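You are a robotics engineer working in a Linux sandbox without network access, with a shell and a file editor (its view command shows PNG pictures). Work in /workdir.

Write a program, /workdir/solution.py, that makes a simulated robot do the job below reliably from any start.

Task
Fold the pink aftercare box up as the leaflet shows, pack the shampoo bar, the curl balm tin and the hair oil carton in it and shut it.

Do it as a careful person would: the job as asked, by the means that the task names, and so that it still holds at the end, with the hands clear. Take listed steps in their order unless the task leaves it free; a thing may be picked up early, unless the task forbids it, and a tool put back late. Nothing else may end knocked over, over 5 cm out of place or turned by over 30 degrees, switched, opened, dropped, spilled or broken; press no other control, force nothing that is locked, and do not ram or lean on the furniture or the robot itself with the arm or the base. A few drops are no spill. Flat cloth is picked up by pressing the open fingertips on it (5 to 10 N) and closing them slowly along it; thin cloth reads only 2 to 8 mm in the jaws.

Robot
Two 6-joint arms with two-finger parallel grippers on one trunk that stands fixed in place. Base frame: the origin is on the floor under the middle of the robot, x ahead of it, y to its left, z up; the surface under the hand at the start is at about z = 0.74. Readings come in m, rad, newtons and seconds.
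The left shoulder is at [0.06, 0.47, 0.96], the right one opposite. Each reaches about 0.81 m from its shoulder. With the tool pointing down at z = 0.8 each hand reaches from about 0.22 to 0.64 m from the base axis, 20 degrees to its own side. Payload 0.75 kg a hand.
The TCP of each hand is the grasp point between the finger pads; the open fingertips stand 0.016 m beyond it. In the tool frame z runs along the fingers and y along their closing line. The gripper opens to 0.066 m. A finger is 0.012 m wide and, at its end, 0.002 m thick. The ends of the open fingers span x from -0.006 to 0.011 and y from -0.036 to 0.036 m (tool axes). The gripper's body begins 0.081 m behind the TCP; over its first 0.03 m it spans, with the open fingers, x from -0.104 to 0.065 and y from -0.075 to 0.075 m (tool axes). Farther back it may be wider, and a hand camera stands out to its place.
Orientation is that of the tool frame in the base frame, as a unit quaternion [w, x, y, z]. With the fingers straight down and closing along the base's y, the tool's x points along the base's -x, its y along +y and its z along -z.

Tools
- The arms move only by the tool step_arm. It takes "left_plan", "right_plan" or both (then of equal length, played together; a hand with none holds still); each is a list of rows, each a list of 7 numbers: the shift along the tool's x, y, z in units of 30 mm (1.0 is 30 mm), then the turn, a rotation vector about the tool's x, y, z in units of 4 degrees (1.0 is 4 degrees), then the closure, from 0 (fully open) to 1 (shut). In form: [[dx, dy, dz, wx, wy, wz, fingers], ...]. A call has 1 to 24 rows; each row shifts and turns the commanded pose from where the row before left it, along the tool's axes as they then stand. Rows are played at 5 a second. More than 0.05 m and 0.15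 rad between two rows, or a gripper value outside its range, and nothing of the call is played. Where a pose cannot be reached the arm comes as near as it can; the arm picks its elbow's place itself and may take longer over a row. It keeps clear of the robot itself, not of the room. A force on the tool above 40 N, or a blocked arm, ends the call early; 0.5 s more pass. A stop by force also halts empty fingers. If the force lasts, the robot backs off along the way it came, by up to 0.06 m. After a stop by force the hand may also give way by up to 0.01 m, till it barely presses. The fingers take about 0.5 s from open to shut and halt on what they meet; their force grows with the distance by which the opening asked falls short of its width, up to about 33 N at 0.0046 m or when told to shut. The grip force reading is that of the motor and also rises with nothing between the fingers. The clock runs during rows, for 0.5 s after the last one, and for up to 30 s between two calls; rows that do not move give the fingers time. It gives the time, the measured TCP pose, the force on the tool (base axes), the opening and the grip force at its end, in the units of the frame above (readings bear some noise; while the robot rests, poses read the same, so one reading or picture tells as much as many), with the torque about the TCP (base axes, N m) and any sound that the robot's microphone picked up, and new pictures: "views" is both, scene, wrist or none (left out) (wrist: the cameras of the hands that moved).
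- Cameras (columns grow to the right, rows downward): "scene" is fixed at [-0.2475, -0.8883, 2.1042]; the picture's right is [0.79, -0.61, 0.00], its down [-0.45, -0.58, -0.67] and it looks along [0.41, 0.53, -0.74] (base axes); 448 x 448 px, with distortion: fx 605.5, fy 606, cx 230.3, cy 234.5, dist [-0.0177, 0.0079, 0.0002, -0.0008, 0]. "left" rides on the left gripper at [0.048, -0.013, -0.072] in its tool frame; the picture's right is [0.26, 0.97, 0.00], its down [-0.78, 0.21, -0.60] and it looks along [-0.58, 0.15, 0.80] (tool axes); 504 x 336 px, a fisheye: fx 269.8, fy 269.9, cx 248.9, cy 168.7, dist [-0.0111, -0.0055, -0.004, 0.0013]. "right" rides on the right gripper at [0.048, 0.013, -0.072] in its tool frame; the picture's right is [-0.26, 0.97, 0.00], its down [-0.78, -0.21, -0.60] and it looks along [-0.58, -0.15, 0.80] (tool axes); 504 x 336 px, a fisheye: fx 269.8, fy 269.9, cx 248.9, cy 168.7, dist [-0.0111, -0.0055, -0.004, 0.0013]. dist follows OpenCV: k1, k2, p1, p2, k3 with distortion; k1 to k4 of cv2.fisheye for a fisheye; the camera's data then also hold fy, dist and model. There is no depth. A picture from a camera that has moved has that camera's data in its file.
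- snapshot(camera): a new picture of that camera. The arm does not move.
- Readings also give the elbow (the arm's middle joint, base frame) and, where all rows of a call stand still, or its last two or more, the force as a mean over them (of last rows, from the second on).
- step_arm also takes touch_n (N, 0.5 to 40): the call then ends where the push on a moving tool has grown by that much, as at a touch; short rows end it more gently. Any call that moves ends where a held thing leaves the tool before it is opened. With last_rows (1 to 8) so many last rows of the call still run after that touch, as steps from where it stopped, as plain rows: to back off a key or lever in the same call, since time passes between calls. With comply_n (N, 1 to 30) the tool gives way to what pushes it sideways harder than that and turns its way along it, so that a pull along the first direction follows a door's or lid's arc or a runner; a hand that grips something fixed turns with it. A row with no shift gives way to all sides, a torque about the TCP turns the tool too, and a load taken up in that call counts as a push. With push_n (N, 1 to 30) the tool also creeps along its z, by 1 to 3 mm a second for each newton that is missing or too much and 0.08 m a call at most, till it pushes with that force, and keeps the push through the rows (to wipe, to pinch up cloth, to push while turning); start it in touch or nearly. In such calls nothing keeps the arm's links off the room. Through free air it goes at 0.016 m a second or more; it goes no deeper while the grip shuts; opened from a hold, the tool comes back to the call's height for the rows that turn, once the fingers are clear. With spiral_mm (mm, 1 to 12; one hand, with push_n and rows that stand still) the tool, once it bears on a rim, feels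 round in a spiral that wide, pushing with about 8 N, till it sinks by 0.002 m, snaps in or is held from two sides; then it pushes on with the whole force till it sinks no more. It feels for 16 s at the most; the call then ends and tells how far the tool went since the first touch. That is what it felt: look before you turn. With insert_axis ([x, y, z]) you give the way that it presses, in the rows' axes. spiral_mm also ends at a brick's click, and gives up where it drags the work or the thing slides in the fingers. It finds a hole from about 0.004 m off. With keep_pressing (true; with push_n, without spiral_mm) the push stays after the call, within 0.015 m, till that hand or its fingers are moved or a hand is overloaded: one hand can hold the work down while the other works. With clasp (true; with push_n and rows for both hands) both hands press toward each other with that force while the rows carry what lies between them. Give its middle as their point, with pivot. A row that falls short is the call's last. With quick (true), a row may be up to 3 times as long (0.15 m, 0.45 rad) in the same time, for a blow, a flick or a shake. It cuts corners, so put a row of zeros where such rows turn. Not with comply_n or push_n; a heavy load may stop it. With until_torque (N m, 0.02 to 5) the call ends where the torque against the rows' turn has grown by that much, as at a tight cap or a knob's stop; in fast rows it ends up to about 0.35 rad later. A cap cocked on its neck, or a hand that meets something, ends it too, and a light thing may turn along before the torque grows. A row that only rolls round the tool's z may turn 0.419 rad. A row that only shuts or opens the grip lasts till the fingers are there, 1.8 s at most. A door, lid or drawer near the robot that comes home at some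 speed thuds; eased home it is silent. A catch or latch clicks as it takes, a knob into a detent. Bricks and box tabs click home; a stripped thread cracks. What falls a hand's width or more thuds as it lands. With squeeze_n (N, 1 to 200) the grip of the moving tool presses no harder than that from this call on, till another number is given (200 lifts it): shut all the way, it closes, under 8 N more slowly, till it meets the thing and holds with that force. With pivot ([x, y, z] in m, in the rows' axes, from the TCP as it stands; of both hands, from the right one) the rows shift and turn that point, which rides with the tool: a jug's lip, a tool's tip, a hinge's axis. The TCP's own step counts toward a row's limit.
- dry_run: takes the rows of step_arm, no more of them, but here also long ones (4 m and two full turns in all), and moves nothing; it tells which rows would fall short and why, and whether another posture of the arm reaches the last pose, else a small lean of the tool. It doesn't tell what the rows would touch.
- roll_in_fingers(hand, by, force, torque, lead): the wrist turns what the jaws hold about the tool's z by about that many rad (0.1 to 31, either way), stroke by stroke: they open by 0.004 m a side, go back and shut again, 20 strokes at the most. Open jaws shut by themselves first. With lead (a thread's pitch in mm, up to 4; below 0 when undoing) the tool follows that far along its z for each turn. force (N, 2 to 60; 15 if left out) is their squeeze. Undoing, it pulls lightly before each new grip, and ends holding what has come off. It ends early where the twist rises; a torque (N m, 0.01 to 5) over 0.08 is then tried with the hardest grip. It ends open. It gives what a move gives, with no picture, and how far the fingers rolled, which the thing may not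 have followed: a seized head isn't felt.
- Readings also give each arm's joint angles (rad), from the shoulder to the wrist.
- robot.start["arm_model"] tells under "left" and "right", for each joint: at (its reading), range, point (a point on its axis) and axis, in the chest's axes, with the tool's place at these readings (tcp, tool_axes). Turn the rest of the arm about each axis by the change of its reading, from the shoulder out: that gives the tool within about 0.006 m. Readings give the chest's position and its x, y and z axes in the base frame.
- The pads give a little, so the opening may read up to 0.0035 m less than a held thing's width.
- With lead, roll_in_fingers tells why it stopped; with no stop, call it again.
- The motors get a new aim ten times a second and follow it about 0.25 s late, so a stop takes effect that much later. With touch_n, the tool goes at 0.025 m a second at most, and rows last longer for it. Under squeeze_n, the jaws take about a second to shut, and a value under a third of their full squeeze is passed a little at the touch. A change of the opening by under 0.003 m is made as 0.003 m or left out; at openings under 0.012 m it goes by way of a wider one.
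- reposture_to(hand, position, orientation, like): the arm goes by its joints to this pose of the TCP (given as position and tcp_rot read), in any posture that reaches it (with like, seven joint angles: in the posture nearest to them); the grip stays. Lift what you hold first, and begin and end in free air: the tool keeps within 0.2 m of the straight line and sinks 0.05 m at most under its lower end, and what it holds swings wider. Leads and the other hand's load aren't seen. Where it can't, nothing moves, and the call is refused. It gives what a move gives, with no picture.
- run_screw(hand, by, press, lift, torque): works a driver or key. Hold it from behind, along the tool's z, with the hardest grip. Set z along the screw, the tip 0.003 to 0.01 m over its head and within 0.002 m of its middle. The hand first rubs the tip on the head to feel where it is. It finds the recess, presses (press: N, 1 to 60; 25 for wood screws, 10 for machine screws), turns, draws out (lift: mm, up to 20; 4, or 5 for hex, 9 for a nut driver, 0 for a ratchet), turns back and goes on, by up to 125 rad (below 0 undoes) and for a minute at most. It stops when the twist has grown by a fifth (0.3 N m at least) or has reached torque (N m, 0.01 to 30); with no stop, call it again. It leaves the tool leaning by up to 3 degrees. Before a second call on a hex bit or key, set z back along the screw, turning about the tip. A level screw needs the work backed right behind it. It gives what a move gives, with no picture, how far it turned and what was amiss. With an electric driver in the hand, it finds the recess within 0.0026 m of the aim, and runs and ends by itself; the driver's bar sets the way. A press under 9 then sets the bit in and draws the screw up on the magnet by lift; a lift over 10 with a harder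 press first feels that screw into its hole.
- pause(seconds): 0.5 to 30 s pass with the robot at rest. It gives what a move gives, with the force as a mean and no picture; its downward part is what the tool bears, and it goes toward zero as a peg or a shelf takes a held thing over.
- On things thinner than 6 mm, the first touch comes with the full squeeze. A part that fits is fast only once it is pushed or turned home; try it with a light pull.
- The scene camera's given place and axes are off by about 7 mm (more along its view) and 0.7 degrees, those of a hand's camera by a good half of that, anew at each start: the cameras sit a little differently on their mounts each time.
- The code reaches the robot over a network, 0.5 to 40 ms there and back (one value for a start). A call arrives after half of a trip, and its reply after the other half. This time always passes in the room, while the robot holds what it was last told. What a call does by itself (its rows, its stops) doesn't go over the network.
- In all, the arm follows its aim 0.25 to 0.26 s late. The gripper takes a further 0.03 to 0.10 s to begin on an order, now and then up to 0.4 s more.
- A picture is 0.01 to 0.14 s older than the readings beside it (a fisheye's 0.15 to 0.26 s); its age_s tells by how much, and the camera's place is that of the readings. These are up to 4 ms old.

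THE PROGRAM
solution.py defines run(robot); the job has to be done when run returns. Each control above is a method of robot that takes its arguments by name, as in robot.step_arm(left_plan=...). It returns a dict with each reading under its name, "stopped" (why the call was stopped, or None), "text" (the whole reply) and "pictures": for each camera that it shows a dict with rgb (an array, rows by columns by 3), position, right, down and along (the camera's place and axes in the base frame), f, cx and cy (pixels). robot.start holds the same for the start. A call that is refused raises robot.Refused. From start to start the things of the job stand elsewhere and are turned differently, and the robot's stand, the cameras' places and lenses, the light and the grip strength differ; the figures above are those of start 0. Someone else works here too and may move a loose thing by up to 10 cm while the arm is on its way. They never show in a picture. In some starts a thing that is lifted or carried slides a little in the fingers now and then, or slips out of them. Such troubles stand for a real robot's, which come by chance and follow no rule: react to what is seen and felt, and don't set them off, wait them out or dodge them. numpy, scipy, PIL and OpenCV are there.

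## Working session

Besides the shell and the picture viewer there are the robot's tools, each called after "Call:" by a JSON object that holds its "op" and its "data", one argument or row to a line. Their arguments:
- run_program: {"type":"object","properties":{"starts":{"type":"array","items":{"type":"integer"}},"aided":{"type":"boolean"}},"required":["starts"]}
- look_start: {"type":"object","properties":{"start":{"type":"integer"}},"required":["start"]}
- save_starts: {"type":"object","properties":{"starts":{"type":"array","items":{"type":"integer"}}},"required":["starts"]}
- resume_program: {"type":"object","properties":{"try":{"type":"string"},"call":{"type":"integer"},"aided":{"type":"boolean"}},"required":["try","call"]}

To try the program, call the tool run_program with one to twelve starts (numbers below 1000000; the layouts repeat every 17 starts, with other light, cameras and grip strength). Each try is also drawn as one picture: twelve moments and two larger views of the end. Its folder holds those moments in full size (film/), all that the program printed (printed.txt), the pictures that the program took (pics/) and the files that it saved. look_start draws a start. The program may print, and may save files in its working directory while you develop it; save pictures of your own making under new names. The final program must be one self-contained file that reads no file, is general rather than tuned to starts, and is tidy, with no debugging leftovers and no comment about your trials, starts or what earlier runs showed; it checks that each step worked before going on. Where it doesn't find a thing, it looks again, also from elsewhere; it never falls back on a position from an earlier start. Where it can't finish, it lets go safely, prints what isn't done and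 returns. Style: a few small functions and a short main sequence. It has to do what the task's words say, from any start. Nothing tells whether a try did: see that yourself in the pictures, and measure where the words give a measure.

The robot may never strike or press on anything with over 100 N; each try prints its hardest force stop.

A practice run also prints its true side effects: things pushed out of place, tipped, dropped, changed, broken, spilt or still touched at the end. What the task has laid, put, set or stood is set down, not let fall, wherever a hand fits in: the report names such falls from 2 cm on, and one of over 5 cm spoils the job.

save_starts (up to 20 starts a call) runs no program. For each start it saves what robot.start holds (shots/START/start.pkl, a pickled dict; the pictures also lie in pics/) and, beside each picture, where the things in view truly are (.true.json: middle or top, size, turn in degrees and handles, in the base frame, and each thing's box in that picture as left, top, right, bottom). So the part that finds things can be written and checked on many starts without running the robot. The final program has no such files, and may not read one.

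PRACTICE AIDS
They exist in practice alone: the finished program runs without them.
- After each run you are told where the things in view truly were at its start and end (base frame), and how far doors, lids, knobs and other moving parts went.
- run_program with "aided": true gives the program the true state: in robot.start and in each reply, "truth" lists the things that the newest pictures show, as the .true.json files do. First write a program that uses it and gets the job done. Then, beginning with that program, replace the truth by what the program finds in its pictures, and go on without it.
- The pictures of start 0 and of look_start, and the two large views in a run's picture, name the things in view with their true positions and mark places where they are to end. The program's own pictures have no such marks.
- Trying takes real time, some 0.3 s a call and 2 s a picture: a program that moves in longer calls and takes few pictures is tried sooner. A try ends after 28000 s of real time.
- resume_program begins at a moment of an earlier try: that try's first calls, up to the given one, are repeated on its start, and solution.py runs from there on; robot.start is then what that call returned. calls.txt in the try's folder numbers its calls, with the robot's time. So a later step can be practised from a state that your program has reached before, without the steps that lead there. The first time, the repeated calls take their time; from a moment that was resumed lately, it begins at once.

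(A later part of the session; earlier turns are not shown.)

```bash
cd /workdir/runs; for s in 8 3; do echo == $s; grep -v '^ ' 066_start$s/log.txt | cut -c1-120 | grep -v PRINT | head -42; done
```

```text
== 8
0 STAGE get_ready t0 real 0
16 CAL left 6 0.26 [ 0.2  0.2 -0.2  0.1  2.1 -0.5] [ 0.1 -0.2  0.5  1.4  3.2 -6.5] [-0.4  0.2  0.3] (469 136 24)
30 CAL right 6 0.22 [-0.2 -0.2 -0.2  0.5  0.9 -1.6] [-7.6  0.5 -2.9 -4.  -2.2  2.9] [-0.2  0.6  0.4] (469 136 24)
36 LOOK t56 q0.95 (469 135 24) err 0 0 0.0 peak 11
60 LOOK t93 q0.93 (399 161 7) err 0 0 -0.4 peak 21
85 LOOK t131 q0.93 (386 166 2) err -1 0 -0.7 peak 21
97 CAL left 6 0.27 [ 0.  -0.  -0.   0.2  2.1 -0.2] [ 0.  -0.   0.1  1.   3.2 -6.2] [-0.3  0.2  0.2] (386 167 3)
111 CAL right 6 0.23 [ 0.   0.1 -0.5  0.4  0.8 -1.6] [-4.5 -0.8 -0.7 -3.5 -2.3  2.6] [-0.2  0.5  0.4] (386 167 3)
117 LOOK t184 q0.92 (386 166 3) err -0 1 -0.4 peak 8
117 STAGE fold_sides t184 real 155
159 LOOK t267 q0.94 (376 168 3) err 1 1 -0.5 rsi:42 peak 32
179 LOOK t299 q0.92 (372 169 2) err -0 0 0.3 rsi:71 peak 27
200 LOOK t330 q0.92 (367 169 2) err 0 1 0.1 rsi:82 rfe:-1 rbe:-2 peak 30
212 LOOK t351 q0.91 (390 168 0) err -0 1 0.3 peak 7
258 LOOK t434 q0.94 (395 169 -0) err 0 1 -0.2 lsi:39 peak 32
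278 LOOK t465 q0.94 (396 168 -0) err -0 1 -0.4 lsi:71 peak 29
299 LOOK t496 q0.93 (407 165 0) err -1 1 0.1 lsi:83 lfe:-6 lbe:-7 peak 27
299 STAGE fold_ears t496 real 466
311 LOOK t517 q0.94 (387 169 -0) err -0 1 -0.4 peak 9
330 LOOK t555 q0.94 (386 169 0) err -0 0 0.3 rfe:90 peak 12
344 LOOK t584 q0.94 (386 170 1) err 1 0 0.4 rbe:90 peak 12
365 LOOK t624 q0.94 (388 168 -1) err -0 1 0.1 lfe:91 peak 11
378 LOOK t655 q0.93 (388 168 -1) err 0 1 0.2 lbe:91 peak 11
381 STAGE fold_front t660 real 653
397 STOP stopped in row 4 (left hand): the held thing left the tool; the commanded pose is now the measured one
408 LOOK t707 q0.94 (390 175 -2) err -1 0 -0.3 wt:9[6] iw:5[8] peak 30
436 LOOK t748 q0.91 (389 176 -2) err -0 0 -0.3 fw:45 wt:17[13] iw:7[11] peak 20
449 LOOK t772 q0.92 (371 73 -1) err 0 0 0.0 wt:17[13] iw:7[11] peak 9
488 LOOK t834 q0.50 (373 62 -2) err 3 -30 -0.2 rsi:88[83] lsi:79[84] rbe:22[90] lbe:9[91] fw:90[51] wt:80[55] iw:0[48] l
492 LOOK t842 q0.61 (372 67 -2) err 2 -26 -0.1 rsi:86[83] lsi:80[84] rfe:77[88] rbe:16[90] lfe:80[88] lbe:8[91] fw:89[51
511 STOP stopped in row 2 (right hand): the force on the tool passed its limit at 47 N (the readings are from after the
522 LOOK t896 q0.59 (375 69 -4) err -0 -26 -0.3 rfe:78[88] rbe:24[90] lfe:79[90] lbe:7[91] fw:90[50] wt:60[55] iw:21[47]
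542 STOP stopped in row 2 (right hand): the force on the tool passed its limit at 48 N (the readings are from after the
553 LOOK t947 q0.62 (378 73 -6) err -4 -25 0.9 rfe:78[88] rbe:61[89] lfe:79[89] lbe:7[90] fw:89[51] wt:60[55] iw:20[46] 
== 3
0 STAGE get_ready t0 real 0
16 CAL left 4 0.25 [ 1.4  1.3 -0.8 -6.6  0.3  0.9] [-0.6 -0.4  0.3  2.3  2.6 -4.7] [-0.3 -0.3 -0.3] (440 0 -6)
30 CAL right 6 0.22 [-0.2  0.  -0.3  1.2 -1.  -4. ] [-0.4  5.4 -0.2 -0.3  4.5 -3.9] [-0.3  0.1 -0. ] (440 0 -6)
36 LOOK t59 q0.90 (440 0 -6) err 0 0 0.0 peak 12
60 LOOK t94 q0.92 (390 159 0) err -1 1 0.1 peak 25
72 CAL left 6 0.32 [ 0.2  0.8 -0.5 -6.6  0.2  1.2] [-0.1 -0.1  1.6  0.4  1.3 -0.6] [-0.3 -0.1 -0.1] (396 166 2)
86 CAL right 6 0.18 [ 1.2 -0.2 -0.3  1.2 -0.9 -3.9] [21.3  4.  -1.5 -0.2  4.7 -3.9] [-0.3  0.1 -0. ] (396 165 2)
92 LOOK t146 q0.94 (397 165 2) err 6 7 1.5 peak 9
117 LOOK t183 q0.94 (381 169 1) err 6 6 1.4 peak 16
129 CAL left 6 0.33 [ 0.   0.7 -0.3 -6.6  0.1  1.2] [-0.  -0.   2.   0.3  1.2 -0.3] [-0.3 -0.1 -0.1] (381 171 1)
143 CAL right 6 0.22 [ 1.3 -0.2 -0.2  1.2 -1.  -4.1] [22.4  5.  -1.5 -0.7  4.7 -3.9] [-0.3  0.1 -0.1] (381 171 1)
149 LOOK t235 q0.93 (382 170 1) err 7 7 1.7 peak 8
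149 STAGE fold_sides t235 real 192
196 LOOK t322 q0.93 (372 173 1) err 6 7 1.2 rsi:37 peak 30
208 STOP stopped in row 4 (left hand): the held thing left the tool; the commanded pose is now the measured one
209 STOP stopped in row 1 (left hand): the held thing left the tool; the commanded pose is now the measured one
218 LOOK t356 q0.92 (368 174 0) err 6 7 2.0 rsi:71 peak 27
240 LOOK t387 q0.90 (353 174 1) err 6 6 1.5 rsi:77 rfe:-1 rbe:-2 peak 26
261 LOOK t417 q0.88 (336 179 -2) err 7 6 2.1 rsi:80 rfe:-0 rbe:-1 peak 28
273 LOOK t439 q0.94 (390 170 0) err 7 8 2.1 peak 8
295 LOOK t470 q0.92 (381 170 -0) err 7 7 1.3 rsi:81 rfe:1 rbe:0 peak 27
316 LOOK t501 q0.90 (368 172 -2) err 6 7 1.4 rsi:82 rfe:0 rbe:-1 peak 24
328 LOOK t522 q0.92 (389 169 0) err 6 8 2.1 peak 8
364 STOP stopped in row 5 (left hand): the held thing left the tool; the commanded pose is now the measured one
375 LOOK t608 q0.91 (401 166 0) err 7 8 2.0 lsi:66 peak 33
387 STOP stopped in row 1 (left hand): the force on the tool passed its limit at 43 N (the readings are from after the 
396 LOOK t636 q0.84 (441 167 3) err 10 11 2.1 rsi:85 lsi:73[76] rfe:4[-0] lfe:-6[-1] peak 32
408 LOOK t657 q0.92 (391 168 1) err 7 7 1.5 rsi:82 lsi:76 rfe:1 lfe:-2 peak 9
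429 LOOK t687 q0.92 (398 167 1) err 6 8 1.5 lsi:87 lfe:-23 lbe:-23 peak 31
429 STAGE fold_ears t687 real 641
449 LOOK t727 q0.92 (408 170 -1) err 7 8 1.4 rfe:88 peak 19
462 LOOK t755 q0.90 (407 171 -1) err 7 8 1.8 rbe:90 peak 8
477 LOOK t779 q0.93 (391 171 -0) err 7 8 1.4 peak 10
496 LOOK t815 q0.92 (394 172 -1) err 7 8 1.4 lfe:90 peak 12
509 LOOK t847 q0.90 (394 172 -1) err 7 8 1.6 lbe:90 peak 12
512 STAGE fold_front t852 real 819
527 STOP stopped in row 4 (left hand): the held thing left the tool; the commanded pose is now the measured one
538 LOOK t898 q0.92 (397 175 -2) err 6 8 1.2 wt:10[7] iw:0[9] peak 29
566 LOOK t937 q0.94 (396 177 -2) err 7 8 1.2 fw:47 wt:15 iw:7[11] peak 19
579 LOOK t961 q0.93 (372 73 -0) err 10 8 1.6 iw:7[11] peak 10
600 STOP stopped in row 2 (right hand): the held thing left the tool; the commanded pose is now the measured one
619 LOOK t1021 q0.48 (376 71 -0) err 14 -21 2.3 rsi:88[84] lsi:83[87] rfe:90[87] rbe:23[90] lbe:10[91] fw:88[51] wt:80[5
```

```bash
cd /workdir/runs; ls 037* 042*; for r in 027 037 042; do echo == $r; cat ${r}_start7/log.txt 2>/dev/null | cut -c1-150 | head -75; done
```

```text
037_start7:
calls.txt
film
film.png
log.pkl
log.txt
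pics
printed.txt
solution.py

042_start7:
calls.txt
film
film.png
log.pkl
log.txt
pics
printed.txt
solution.py
== 027
206 r holds 61,-169,6 e1,-1,-0 w 0.0 g 25.2 F-3,-2,10 (387 191 1 y0 t0) rsi:76 lsi:76 rfe:83 rbe:83 lfe:-1 lbe:-1
left back ear 0 0
211 l pinched -84,119,32 e-1,2,-2 w 2.1 g 17.2 F0,0,1 (388 191 1 y0 t0) lsi:88 lbe:0
213 l turned -67,31,33 e2,-0,-1 w 2.1 g 17.7 F4,-5,-3 (389 192 1 y0 t0) lsi:87 lbe:161 fw:-1
215 l left -41,75,80 e-0,2,-3 w 29.5 g 0.2 F-0,0,-4 (387 191 1 y1 t0) lsi:77 lbe:82
216   pic 0 (387 191 1 y1 t0) rsi:76 lsi:77 rfe:83 rbe:83 lfe:-1 lbe:82 peak 13
left front ear 180 45
222 l pinched -49,-103,32 e2,2,-3 w 2.1 g 17.5 F-1,3,2 (391 193 1 y-1 t1) lsi:88 lfe:46 fw:0
223 l turned -69,-31,32 e-0,1,-2 w 2.1 g 17.3 F3,-4,-3 (385 191 1 y1 t0) lfe:159
225 l left -41,-73,79 e-1,-0,-4 w 30.1 g 0.0 F0,0,-4 (385 191 1 y1 t0) lsi:77 lfe:82 fw:-1
226   pic 1 (385 191 1 y1 t0) rsi:76 lsi:77 rfe:83 rbe:83 lfe:82 lbe:82 fw:-1 peak 13
232   pic 2 (384 189 1 y1 t0) rsi:76 lsi:77 rfe:83 rbe:83 lfe:82 lbe:82 peak 12
EARS DONE 232
240 l caught 1,-153,1 e1,1,0 w 58.0 g 15.7 F0,0,24 (384 186 1 y1 t0) fw:-0
241 l rock 24 57.0 0,-149,14 e0,-2,0 w 56.6 g 10.5 F5,-5,25 (384 187 1 y1 t0) wt:15 iw:16
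242 l rock 2 57.5 -1,-151,3 e-1,-2,0 w 55.3 g 12.1 F-0,-2,20 (384 189 1 y1 t0) wt:2 iw:3
243 l jaws -1 61 -1,-152,1 e-1,-1,-0 w 62.9 g 3.7 F2,-4,24 (383 191 1 y1 t0)
247 l caught -1,-150,1 e-1,1,0 w 55.9 g 7.2 F-1,1,19 (383 190 1 y1 t0)
248 l rock 16 55.5 -2,-148,10 e-2,-2,0 w 54.9 g 8.6 F-0,-1,24 (383 190 0 y1 t0) wt:11 iw:12
249 l rock 32 53.7 -2,-147,17 e-2,-3,0 w 51.1 g 5.8 F0,-5,16 (383 190 0 y1 t0) wt:23 iw:16
250 l rock 44 49.8 -2,-143,21 e-2,-5,1 w 49.6 g 6.4 F3,-7,14 (383 190 0 y1 t0) wt:27 iw:24
251 l jaws 44 53 -2,-143,21 e-2,-4,0 w 51.8 g 0.0 F0,-4,12 (383 191 1 y1 t0) wt:8 iw:5
252 l upright -3,-155,2 e-3,-2,0 w 64.1 g 0.2 F-2,1,10 (382 193 1 y1 t0)
254 l caught -3,-149,1 e-3,4,-1 w 51.0 g 8.9 F1,-1,27 (382 193 1 y1 t0) fw:-2 wt:6
255 l rock 16 49.4 -3,-147,9 e-3,-3,0 w 50.5 g 7.2 F3,-4,26 (382 193 1 y1 t0) fw:-0 wt:13 iw:16
256 l rock 30 48.5 -4,-145,15 e-4,-3,1 w 50.0 g 6.2 F1,-3,28 (382 193 1 y1 t0) wt:22 iw:22
257 l rock 42 48.0 -3,-141,19 e-3,-3,1 w 49.0 g 7.3 F-1,0,28 (382 193 1 y1 t0) wt:26 iw:31
258 l jaws 42 39 -3,-141,19 e-3,-6,4 w 48.7 g 8.7 F1,-4,23 (382 193 1 y1 t0) wt:25 iw:33
259 l jaws 42 52 -4,-142,20 e-4,-2,0 w 51.1 g 0.0 F-4,1,15 (382 193 1 y1 t0) wt:9 iw:12
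260 l upright -1,-155,3 e-1,-1,1 w 63.7 g 0.0 F-3,1,12 (382 193 1 y1 t0) wt:7
263 l caught 0,-148,2 e-0,5,-0 w 48.9 g 6.9 F-1,2,24 (382 193 2 y1 t0) fw:-2 wt:6
264 l rock 16 46.5 -1,-146,9 e-1,-4,0 w 48.4 g 6.5 F5,-8,19 (382 193 1 y1 t0) fw:-0 wt:13 iw:21
265 l rock 30 45.6 -1,-143,15 e-1,-3,1 w 47.6 g 7.4 F2,-4,20 (382 193 0 y1 t0) wt:20 iw:29
266 l rock 42 44.9 -1,-140,19 e-1,-3,1 w 46.2 g 7.3 F2,-5,17 (382 193 0 y1 t0) wt:22 iw:40
267 l jaws 42 36 -1,-140,19 e-1,-6,4 w 45.6 g 8.8 F2,-5,20 (382 193 0 y1 t0) wt:20 iw:43
268 l jaws 42 49 -1,-141,19 e-1,-2,1 w 48.0 g 0.1 F-1,-1,13 (382 193 0 y1 t0) wt:21 iw:38
269 l upright 0,-155,2 e0,-2,0 w 65.1 g 0.1 F-3,2,13 (382 194 1 y1 t0) wt:7 iw:18
270 l jaws 0 66 0,-155,2 e0,-2,0 w 65.2 g 0.1 F-3,2,14 (382 194 1 y1 t0)
271 l upright 0,-154,3 e0,-1,-0 w 65.8 g 0.1 F4,-6,14 (382 194 1 y1 t0)
272 l off 1,-152,63 e1,2,-1 w 65.9 g 0.2 F0,0,-3 (381 196 1 y1 t0)
273   pic 3 (381 196 1 y1 t0) rsi:76 lsi:77 rfe:83 rbe:83 lfe:81 lbe:82 wt:7 iw:18 peak 28
282 l caught 1,-145,3 e1,4,-0 w 58.4 g 8.5 F-1,1,22 (381 195 1 y1 t0)
283 l rock 16 56.2 1,-142,10 e1,1,-0 w 55.4 g 8.1 F3,-3,18 (381 195 1 y1 t0) wt:16 iw:30
284 l rock 30 52.4 0,-140,15 e0,-1,-0 w 48.9 g 5.4 F3,-4,14 (381 196 1 y1 t0) wt:22 iw:41
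285 l rock 42 45.8 -1,-137,18 e-1,-4,0 w 43.0 g 5.6 F2,-6,15 (381 200 1 y0 t0) wt:19 iw:54
286 l jaws 42 32 -2,-137,18 e-2,-8,4 w 38.6 g 8.9 F5,-10,17 (380 204 1 y0 t0) wt:15 iw:55
287 l jaws 42 42 -2,-137,18 e-2,-5,2 w 41.4 g 0.1 F3,-5,10 (380 205 0 y0 t0) iw:52
288 l upright -2,-150,3 e-2,-1,1 w 65.5 g 0.1 F-2,3,11 (379 210 1 y0 t0) fw:-2 wt:4 iw:26
290 l caught -2,-141,2 e-2,8,-1 w 46.8 g 4.1 F-4,8,28 (379 209 2 y0 t0) fw:-3 wt:3
291 l rock 16 43.2 -2,-138,8 e-2,-1,-0 w 41.4 g 7.2 F3,-4,24 (379 209 2 y0 t0) iw:42
292 l rock 30 37.1 -3,-135,13 e-3,-3,1 w 40.0 g 7.1 F3,-3,24 (379 209 1 y0 t0) fw:-2 wt:5 iw:53
293 l rock 42 35.7 -3,-133,17 e-3,-3,2 w 38.6 g 7.8 F2,-4,20 (379 209 1 y0 t0) fw:-0 wt:8 iw:62
294 l jaws 42 28 -2,-133,17 e-2,-6,5 w 38.5 g 9.9 F1,-5,22 (379 209 1 y0 t0)
295 l jaws 42 42 -2,-133,18 e-2,-1,1 w 41.4 g 0.0 F0,-2,13 (379 209 1 y0 t0) wt:10 iw:55
296 l upright -2,-148,3 e-2,1,1 w 64.3 g 0.1 F-3,3,12 (378 211 2 y0 t0) fw:-2 wt:4 iw:31
297 l jaws 0 66 -2,-148,3 e-2,1,0 w 64.4 g 0.0 F-2,2,11 (378 211 2 y0 t0)
298 l upright -2,-148,3 e-2,1,-0 w 65.9 g 0.8 F0,-0,17 (378 212 2 y0 t0)
299 l off -2,-150,62 e-2,-1,-2 w 65.8 g 0.1 F1,-0,-4 (377 213 1 y0 t0) fw:-1 wt:7
300   pic 4 (377 213 1 y0 t0) rsi:76 lsi:77 rfe:83 rbe:82 lfe:81 lbe:82 fw:-1 wt:7 iw:31 peak 30
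309 l caught 1,-136,3 e1,7,0 w 53.3 g 4.5 F-3,4,23 (377 212 1 y0 t0) fw:-0 wt:11 iw:35
310 l rock 16 48.1 1,-131,9 e1,3,0 w 44.1 g 1.3 F0,2,21 (377 212 1 y0 t0) wt:21 iw:53
311 l rock 30 37.2 1,-124,11 e1,2,-0 w 33.0 g 0.1 F-1,5,23 (377 212 1 y0 t0) wt:26 iw:75
312 l rock 42 25.7 1,-119,10 e1,1,-1 w 20.6 g 0.0 F-1,0,16 (377 211 1 y0 t0) iw:99
313 l jaws 42 10 0,-118,7 e0,-4,1 w 10.6 g 0.8 F4,-5,13 (377 211 1 y0 t0) wt:19 iw:131
314 l jaws 42 14 0,-119,8 e-0,-3,1 w 14.4 g 0.1 F3,-4,10 (377 212 1 y0 t0) wt:15 iw:118
315 l upright 0,-143,4 e-0,0,1 w 63.8 g 0.0 F-3,2,13 (376 215 1 y0 t0) wt:11 iw:65
316 l off 0,-146,60 e0,-2,-3 w 64.1 g 0.0 F0,1,-4 (375 216 1 y0 t0)
317   pic 5 (375 216 1 y0 t0) rsi:76 lsi:77 rfe:83 rbe:82 lfe:81 lbe:82 wt:11 iw:65 peak 28
326 l jaws 20 54 -1,-121,12 e-1,0,-0 w 52.9 g 0.0 F1,-1,20 (375 216 1 y0 t0) iw:71
327 l jaws 42 34 -1,-109,14 e-1,0,-0 w 33.0 g 0.1 F1,-2,18 (375 216 1 y0 t0) wt:18 iw:105
328 l jaws 42 23 -1,-105,10 e-1,-0,-0 w 21.3 g 0.0 F1,-3,18 (375 216 1 y0 t0) wt:20 iw:125
329 l jaws 42 11 -2,-103,8 e-2,-3,1 w 12.0 g 2.4 F4,-6,15 (375 216 1 y0 t0) wt:22 iw:142
330 l jaws 42 6 -2,-103,7 e-2,-4,2 w 11.6 g 11.7 F3,-7,18 (375 216 1 y0 t0) wt:21 iw:143
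331 l jaws 42 15 -2,-104,8 e-2,-2,0 w 14.6 g 0.1 F3,-2,13 (375 216 1 y0 t0) wt:18 iw:141
332 l upright -1,-128,4 e-1,1,-0 w 65.1 g 0.1 F-3,2,12 (374 219 1 y0 t0) wt:11 iw:78
== 037
282 l off 3,-152,60 e3,1,-4 w 65.9 g 0.1 F1,-0,-4 (403 182 1 y-2 t0) rsi:85 lsi:85 rfe:79 rbe:83 lfe:80 lbe:82 wt:9 iw:4
283   pic 0 (403 182 1 y-2 t0) rsi:85 lsi:85 rfe:79 rbe:83 lfe:80 lbe:82 wt:9 iw:4 peak 31
LIFTED 283
289 l holds -1,46,3 e-1,-0,-1 w 0.0 g 25.7 F0,-2,11 (403 182 0 y-1 t0)
295 r raise 93 1 -1,-150,18 e-1,1,-1 w 49.8 g 0.1 F-4,-5,2 (403 182 0 y-1 t0)
296 r raise 87 27 -2,-146,38 e-2,-1,-7 w 49.8 g 0.6 F1,-0,-5 (403 182 0 y-1 t0) fw:7 wt:14 iw:8
297 r raise 73 49 -2,-135,58 e-2,-4,-9 w 50.0 g 1.1 F1,-0,-6 (403 182 0 y-1 t0) fw:14 wt:21 iw:13
298 r raise 54 67 0,-114,82 e-0,-2,-3 w 50.0 g 1.5 F-6,-7,1 (403 182 0 y-1 t0) fw:34 wt:23 iw:14
299 r raise 31 80 2,-92,95 e2,-3,-3 w 50.0 g 1.6 F-6,-8,1 (403 182 0 y-1 t0) rsi:82 lsi:84 rfe:81 lfe:82 fw:52
300 r raise -8 79 4,-52,96 e4,-2,-1 w 49.8 g 0.6 F-5,-9,2 (403 182 0 y-1 t0) rsi:81 lsi:82 rfe:88 lfe:88 fw:84 wt:20 iw:12
301 r raise -22 71 4,-37,92 e4,-1,2 w 49.8 g 0.1 F-7,-11,3 (403 182 0 y-1 t0) rfe:96 lfe:97 fw:91 wt:27 iw:16
302 r raise -28 62 4,-30,85 e4,0,5 w 49.7 g 0.0 F-8,-11,4 (403 182 0 y-1 t0) rfe:105 lfe:108 fw:93 wt:42 iw:19
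303 r off 0,-188,114 e-0,-1,-4 w 49.8 g 0.0 F6,5,-3 (403 182 0 y-1 t0) rfe:81 lfe:81 fw:47 wt:18 iw:7
305   pic 1 (401 184 1 y-2 t0) rsi:80 lsi:82 rfe:81 rbe:83 lfe:81 lbe:82 fw:46 wt:18 iw:7 peak 15
315 l slid -55,-83,3 e8,8,0 w 49.1 g 0.1 F-1,7,11 (352 91 0 y-4 t0) fw:44
316 l slid -61,-91,3 e10,8,0 w 49.0 g 0.0 F-0,7,10 (346 83 0 y-4 t0)
319   pic 2 (345 83 1 y-4 t0) rsi:80 lsi:82 rfe:81 rbe:82 lfe:80 lbe:82 fw:44 wt:17 iw:7 peak 17
DRAGGED 319
325 l holds 2,46,3 e2,0,-1 w 0.0 g 25.1 F2,-1,15 (345 83 0 y-4 t0)
329 r curl 15 70 3,-112,54 e3,-1,-1 w 48.9 g 0.0 F-3,-5,3 (345 83 0 y-4 t0) lsi:81 rfe:85 lfe:86 fw:72
330 r curl -19 70 4,-79,54 e4,-2,-2 w 48.6 g 0.0 F-3,-9,3 (345 83 0 y-4 t0) rsi:80 rfe:103 lfe:105 fw:92 wt:31 iw:12
331 r curl -30 61 6,-67,47 e6,-1,2 w 51.5 g 0.2 F-2,-8,5 (345 83 0 y-4 t0) rfe:114 lfe:118 fw:94 wt:47 iw:17
332 r curl -30 52 6,-66,46 e6,2,5 w 51.5 g 0.1 F-5,-11,10 (345 83 0 y-4 t0) lsi:79 rfe:116 lfe:117 wt:56 iw:18
333 r curl -27 43 6,-63,51 e6,7,14 w 41.2 g 0.2 F-4,-9,13 (345 83 0 y-4 t0) lsi:80 rfe:121 lfe:119 wt:57 iw:19
334 r curl -22 34 7,-61,53 e7,11,21 w 37.7 g 0.0 F-5,-11,18 (345 84 0 y-4 t0) wt:58
335 r curl -15 29 7,-65,51 e7,10,21 w 27.9 g 4.1 F-1,-3,17 (345 84 0 y-4 t0) rsi:89 lsi:88 rfe:108 lfe:89 fw:85 wt:81
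336 r curl -9 28 7,-66,51 e7,10,21 w 19.5 g 4.1 F-2,-5,17 (345 84 0 y-4 t0) lsi:89 rfe:92 lfe:91 fw:88 wt:86 iw:16
337   pic 3 (345 84 0 y-4 t0) rsi:89 lsi:89 rfe:92 rbe:82 lfe:91 lbe:82 fw:88 wt:86 iw:16 peak 22
CURLED 337
338 r pinch 7,-66,50 e7,7,21 w 16.5 g 10.1 F-4,-10,20 (345 84 0 y-4 t0) rfe:94 lfe:93 fw:91 wt:87 iw:14
339 r pinch hard 9,-67,51 e9,7,26 w 0.0 g 22.4 F-3,-9,26 (345 84 0 y-4 t0) rsi:90 lsi:90 wt:93 iw:6
340 r open 9,-65,52 e9,10,21 w 29.8 g 0.0 F7,11,11 (345 84 0 y-4 t0) rfe:89 lfe:89 fw:75 wt:94 iw:11
341 r up 2,-75,79 e2,-0,-3 w 30.0 g 0.1 F1,2,-4 (345 84 0 y-4 t0) lsi:88 lfe:88 fw:71 wt:62 iw:9
342   pic 4 (345 84 0 y-4 t0) rsi:90 lsi:88 rfe:88 rbe:82 lfe:88 lbe:82 fw:71 wt:62 iw:9 peak 28
== 042
318 l slid -22,-83,3 e8,8,0 w 49.1 g 0.0 F-3,6,8 (380 89 0 y-1 t0) rsi:80 lsi:82 rfe:81 rbe:82 lfe:80 lbe:82 fw:45 wt:17 iw:7
319 l slid -26,-87,3 e11,11,0 w 49.0 g 0.1 F-1,6,8 (376 85 0 y-1 t0)
320 l slid -31,-92,3 e10,9,0 w 49.1 g 0.1 F-1,6,9 (372 80 0 y-2 t0)
323   pic 0 (372 81 1 y-2 t0) rsi:80 lsi:82 rfe:81 rbe:82 lfe:80 lbe:82 fw:44 wt:17 iw:7 peak 16
DRAGGED 323
330 l holds 2,46,3 e2,0,-1 w 0.0 g 25.3 F-5,3,17 (372 81 0 y-2 t0)
334 r curl 20 86 in 20,86 out 69,66 | -48,-121,78 e2,1,0 w 53.1 g 0.0 F-3,-6,1 (372 80 0 y-2 t0) lsi:81 rfe:84 lfe:85 fw:68 wt:20
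335 r curl -14 89 in -14,86 out 38,65 | -51,-89,77 e-1,-0,-3 w 56.0 g 0.1 F-3,-8,1 (372 80 0 y-2 t0) rfe:90 lfe:90 fw:88 wt:23 iw:9
336 r curl -25 81 in -25,78 out 30,58 | -50,-79,69 e-0,-0,-3 w 59.2 g 0.4 F-4,-7,3 (372 80 0 y-2 t0) rfe:95 lfe:95 fw:91 wt:33 iw:14
337 r curl -32 72 in -31,69 out 26,54 | -50,-74,63 e-0,-1,-3 w 59.2 g 0.4 F-3,-6,6 (372 80 0 y-2 t0) rfe:98 lfe:99 wt:41 iw:22
338 r curl -35 62 in -34,60 out 21,48 | -50,-70,55 e-0,-1,-2 w 56.4 g 0.2 F-4,-6,6 (372 80 0 y-2 t0) lfe:97 wt:42 iw:39
339 r curl -35 52 in -34,52 out 18,43 | -50,-68,49 e-0,-1,-0 w 52.6 g 0.5 F-3,-5,6 (372 80 0 y-2 t0) rsi:82 lsi:82 rfe:96 lfe:96 wt:44 iw:53
340 r curl -34 42 in -33,42 out 12,37 | -49,-66,41 e1,-0,-0 w 45.8 g 0.0 F-4,-6,8 (372 80 0 y-2 t0) rsi:83 lsi:83 rfe:94 lfe:94 wt:41 iw:75
341 r curl -31 32 in -33,33 out 6,31 | -49,-63,34 e1,2,1 w 39.2 g 0.9 F-3,-5,8 (372 80 0 y-2 t0) rfe:92 lfe:92 wt:40 iw:89
342 r curl -26 24 in -29,28 out 3,28 | -49,-64,30 e1,2,4 w 31.9 g 1.2 F-2,-3,7 (372 80 0 y-2 t0) rsi:85 lsi:85 rfe:89 lfe:89 fw:88 wt:41 iw:98
343 r curl -18 21 in -22,26 out 1,26 | -49,-66,28 e1,3,5 w 23.2 g 12.4 F-1,-2,11 (372 80 0 y-2 t0) rsi:86 lsi:86 rfe:91 lfe:91 fw:90 iw:109
344 r curl -11 21 in -15,25 out 2,25 | -48,-70,26 e2,2,4 w 16.7 g 16.6 F-2,-1,10 (372 80 0 y-2 t0) rsi:87 lsi:87 rfe:90 lfe:90 wt:47 iw:115
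345 r pinch in -8,17 out 1,17 | -48,-73,19 e2,0,-3 w 9.7 g 8.2 F-1,0,10 (373 80 0 y-2 t0) wt:56 iw:121
PINCHED 345
349 l ridge 59,-73,56 e-1,-0,1 w 0.0 g 25.0 F2,-1,1 (372 80 1 y-2 t0) rsi:88 lsi:88 wt:61 iw:119
RIDGE 349
350 l press 59,-73,54 e-1,-0,-1 w 0.0 g 25.2 F-7,5,15 (372 80 1 y-2 t0) wt:62 iw:118
351 KEY heard click, click
351 TEXT heard: click, click
351 l press 59,-73,52 e-1,0,-3 w 0.0 g 25.5 F2,-1,21 (372 80 1 y-2 t0) wt:80 iw:100
352 l press 59,-73,52 e-1,0,-3 w 0.0 g 24.6 F-10,6,28 (372 80 1 y-2 t0)
353   pic 1 (372 80 1 y-1 t0) rsi:89 lsi:89 rfe:90 rbe:82 lfe:90 lbe:82 fw:90 wt:81 iw:99 peak 31
355 r open in -13,13 out 12,14 | -52,-74,15 e-0,-3,-8 w 24.9 g 0.0 F-0,1,-4 (372 80 0 y-1 t0) wt:80
356 r up in -15,77 out 10,77 | -50,-72,78 e1,-1,-3 w 24.9 g 0.1 F0,1,-3 (372 80 0 y-1 t0)
357   pic 2 (372 80 0 y-1 t0) rsi:89 lsi:89 rfe:90 rbe:82 lbe:82 fw:90 wt:80 iw:99 peak 11
```

```bash
cd /workdir/runs; sed -n '76,200p' 027_start7/log.txt | cut -c1-140; echo == 029; cat 029_start7/log.txt | cut -c1-150 | head -40; grep -n "def raise_front" -A22 027_start7/solution.py | head -60; grep -h "holds\| pinch \| press " 066*/log.txt | awk '{print $2,$9}' | tr '\n' ' '
```

```text
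333 l off -1,-129,62 e-1,0,-2 w 65.2 g 0.0 F2,-1,-4 (373 220 1 y0 t0)
334   pic 6 (373 220 1 y0 t0) rsi:76 lsi:77 rfe:83 rbe:82 lfe:81 lbe:82 wt:11 iw:78 peak 25
ROLL DONE 334
340 l holds 1,48,3 e1,2,-1 w 0.0 g 23.4 F-0,0,19 (373 220 0 y0 t0)
346 r under 0,-107,24 e0,-1,0 w 65.9 g 0.7 F-8,-12,6 (373 220 0 y0 t0) wt:10
347 r raise 10 1,-106,28 e1,-4,-5 w 65.9 g 0.0 F-3,-8,-3 (373 220 0 y0 t0) fw:4
348 r raise 22 5,-103,35 e5,-6,-5 w 65.9 g 0.1 F-6,-12,-2 (375 222 0 y1 t0) fw:12
349 r raise 35 10,-99,40 e10,-10,-7 w 65.9 g 0.3 F-8,-21,4 (377 224 0 y2 t0) fw:17 wt:11
350 r raise 55 17,-88,57 e17,-11,0 w 65.9 g 0.8 F-9,-24,10 (380 227 0 y4 t0) fw:35
351 r raise 75 15,-65,77 e15,0,13 w 65.9 g 0.1 F-4,-12,7 (380 227 0 y4 t0) lfe:83 fw:68
352 r raise 92 14,-52,81 e14,1,15 w 65.7 g 0.0 F-3,-12,6 (380 227 0 y4 t0) rsi:75 lsi:75 rfe:89 lfe:89 fw:82 iw:74
353 r off 5,-182,112 e5,0,-2 w 65.9 g 0.0 F5,5,-2 (380 227 0 y4 t0) rfe:83 lfe:82 fw:31 iw:73
355   pic 7 (377 227 1 y4 t0) rsi:75 lsi:75 rfe:83 rbe:82 lfe:82 lbe:82 fw:32 wt:10 iw:73 peak 27
== 029
384 r wall 0,-54,60 e0,-1,-3 w 65.9 g 0.4 F-5,-9,2 (347 93 0 y0 t0) rsi:74 lsi:74 rfe:96 rbe:82 lfe:96 lbe:82 fw:88 wt:9 iw:69
385 r down 60 3,-58,55 e3,2,5 w 44.5 g 0.2 F-4,-6,4 (346 93 0 y0 t0) rsi:76 lsi:76 fw:90 wt:8
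386 r down 48 3,-56,51 e3,5,11 w 44.1 g 6.3 F-3,-3,14 (346 93 0 y0 t0) rsi:77 lsi:77 rfe:99 lfe:100 fw:92 wt:6 iw:77
387 r down 38 3,-56,49 e3,7,18 w 43.5 g 8.6 F-5,-5,21 (346 93 0 y0 t0) lsi:78 iw:82
388 r down 32 3,-56,47 e3,9,21 w 42.6 g 12.4 F-3,-4,24 (346 93 0 y0 t0) rsi:79 lsi:79 wt:5 iw:87
389   pic 0 (346 93 0 y0 t0) rsi:79 lsi:79 rfe:99 rbe:82 lfe:99 lbe:82 fw:92 wt:5 iw:89 peak 24
390 r curl -27 4,-57,46 e3,10,18 w 38.9 g 11.3 F-2,-3,18 (346 93 0 y0 t0) rsi:81 lsi:81 rfe:98 lfe:98 wt:6 iw:95
391 r curl -22 3,-64,33 e2,4,4 w 26.7 g 3.6 F-1,-3,6 (346 93 0 y0 t0) rsi:85 lsi:85 rfe:90 lfe:90 fw:90 wt:23 iw:116
392 r curl -16 3,-66,32 e2,5,5 w 21.1 g 13.0 F-2,-5,2 (346 93 0 y0 t0) rsi:86 lsi:86 wt:30 iw:119
393 r curl -11 3,-69,32 e2,4,7 w 15.7 g 12.3 F8,12,1 (346 93 0 y0 t0) rsi:87 lsi:87 fw:90 wt:35 iw:124
394 r pinch 3,-69,32 e2,4,7 w 15.3 g 11.5 F7,11,-0 (346 93 0 y0 t0)
395   pic 1 (346 93 0 y0 t0) rsi:87 lsi:87 rfe:90 rbe:82 lfe:90 lbe:82 fw:90 wt:36 iw:124 peak 18
396 r pinch hard 3,-71,32 e2,2,7 w 9.9 g 22.5 F2,5,2 (346 93 0 y0 t0) wt:50
397 r press 6 3,-72,31 e2,1,6 w 8.1 g 30.2 F-1,-1,14 (346 93 0 y0 t0) wt:57 iw:122
398 r press 12 3,-72,31 e2,1,6 w 8.0 g 30.1 F2,2,21 (346 93 0 y0 t0) rsi:88 lsi:88 wt:59 iw:121
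399 r press 18 3,-72,31 e2,1,5 w 8.1 g 29.9 F-4,-6,22 (346 93 0 y0 t0)
time_s: 620.6
left_position: [0.3619, 0.1543, 0.7587]
left_tcp_rot: [0.022, -0.031, 0.949, -0.313]
left_ft_force: [0.8, -2.3, 18.0]
left_mean force: [0.89, -1.8, 16.42]
left_wrist_torque: [-0.14, 0.01, 0.1]
left_width: 0.0
left_gripper_force: 25.2
left_joint angles: [0.597, 0.555, 0.0, 2.093, 1.475, 0.476, -0.691]
left_elbow: [0.2329, 0.352, 1.1831]
right_position: [0.3493, 0.0226, 0.7897]
right_tcp_rot: [-0.016, 0.024, 1.0, 0.004]
right_ft_force: [-4.2, -6.2, 22.1]
right_mean force: [1.55, 2.5, 25.26]
right_wrist_torque: [0.27, 0.16, 0.04]
right_width: 0.0081
right_gripper_force: 29.9
right_joint angles: [1.03, 0.998, 0.0, 0.852, 0.033, 1.299, 1.066]
right_elbow: [0.207, -0.2261, 1.0721]
right joints allow a turn about the tool's z of: [1.92, -4.014]
chest position: [-0.0003, -0.0002, 0.96]
chest axes: [[1.0, 0.0, 0.0004], [0.0, 1.0, 0.0001], [-0.0004, -0.0001, 1.0]]
400 r open -3,-74,17 e-4,-0,-9 w 20.4 g 0.8 F-2,-2,-3 (346 93 0 y0 t0) wt:53
401   pic 2 (346 93 0 y0 t0) rsi:88 lsi:88 rfe:90 rbe:82 lfe:90 lbe:82 fw:90 wt:52 iw:120 peak 23
492:def raise_front(job):
493-    arm, F = job.right, job.box.crease("front wall")
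494-    inward = -F[:3, 0]
495-    anchor_base(job)
496-    alight(arm, behind(F, (72, 1), -42, 66)[0], OPEN, TABLE + 0.1)
497-    arm.go([behind(F, (54, 0), -42, 66)], 0.006, push=2 * inward)
498-    log("under", arm)
499-    for angle, along, off, force in ((10, 51, 0, 2), (22, 48, 1, 2), (35, 44, 2, 3), (55, 42, 2, 4), (75, 42, 2, 5), (92, 42, 2, 6)):
500-        arm.go([behind(F, wall_point(angle, along, off), -42, 66)], 0.008, push=force * inward)
501-        log("raise %d" % angle, arm)
502-    arm.go([behind(F, wall_point(a, 42, 2), -42, 66) for a in (70, 45)] + [behind(F, (60, 25), -42, 66), behind(F, (130, 90), -42, 66)], 0.015)
503-    log("off", arm)
504-    let_go(job.left)
505-
506-
507-def roll_home(job):
508-    arm, F = job.right, job.box.crease("front wall")
509-    inward = -F[:3, 0]
510-    anchor_base(job)
511-    start = job.box.fold["front wall"]
512-    arm.travel(behind(F, wall_point(start, 42, 14) + [35, 40], -40, 66)[0], OPEN, TABLE + 0.1)
513-    arm.go([behind(F, wall_point(start, 42, 14), -40, 66)], 0.015)
514-    arm.trim()
l 23.5 r 25.5 r 25.8 r 26.1 l 25.1 l 24.8 r 32.5 l 25.4 l 24.8 r 21.4 r 20.3 l 19.5 r 18.1 l 20.2 r 19.4 r 18.9 r 19.1 l 19.4 l 19.3 r 20.2 l 19.5 l 19.3 l 19.9 l 20.0 l 17.9 l 23.4 r 24.9 l 26.3 r 25.2 r 26.1 r 25.1 l 25.9 l 25.9 r 22.5 l 25.5 l 26.2 l 25.5 l 26.0 l 25.4 l 19.4 r 18.7 l 19.3 r 19.0 r 17.2 r 19.1 l 19.8 l 17.8 r 22.5 l 17.4 l 17.7 l 17.5 l 19.2 l 20.0 
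```

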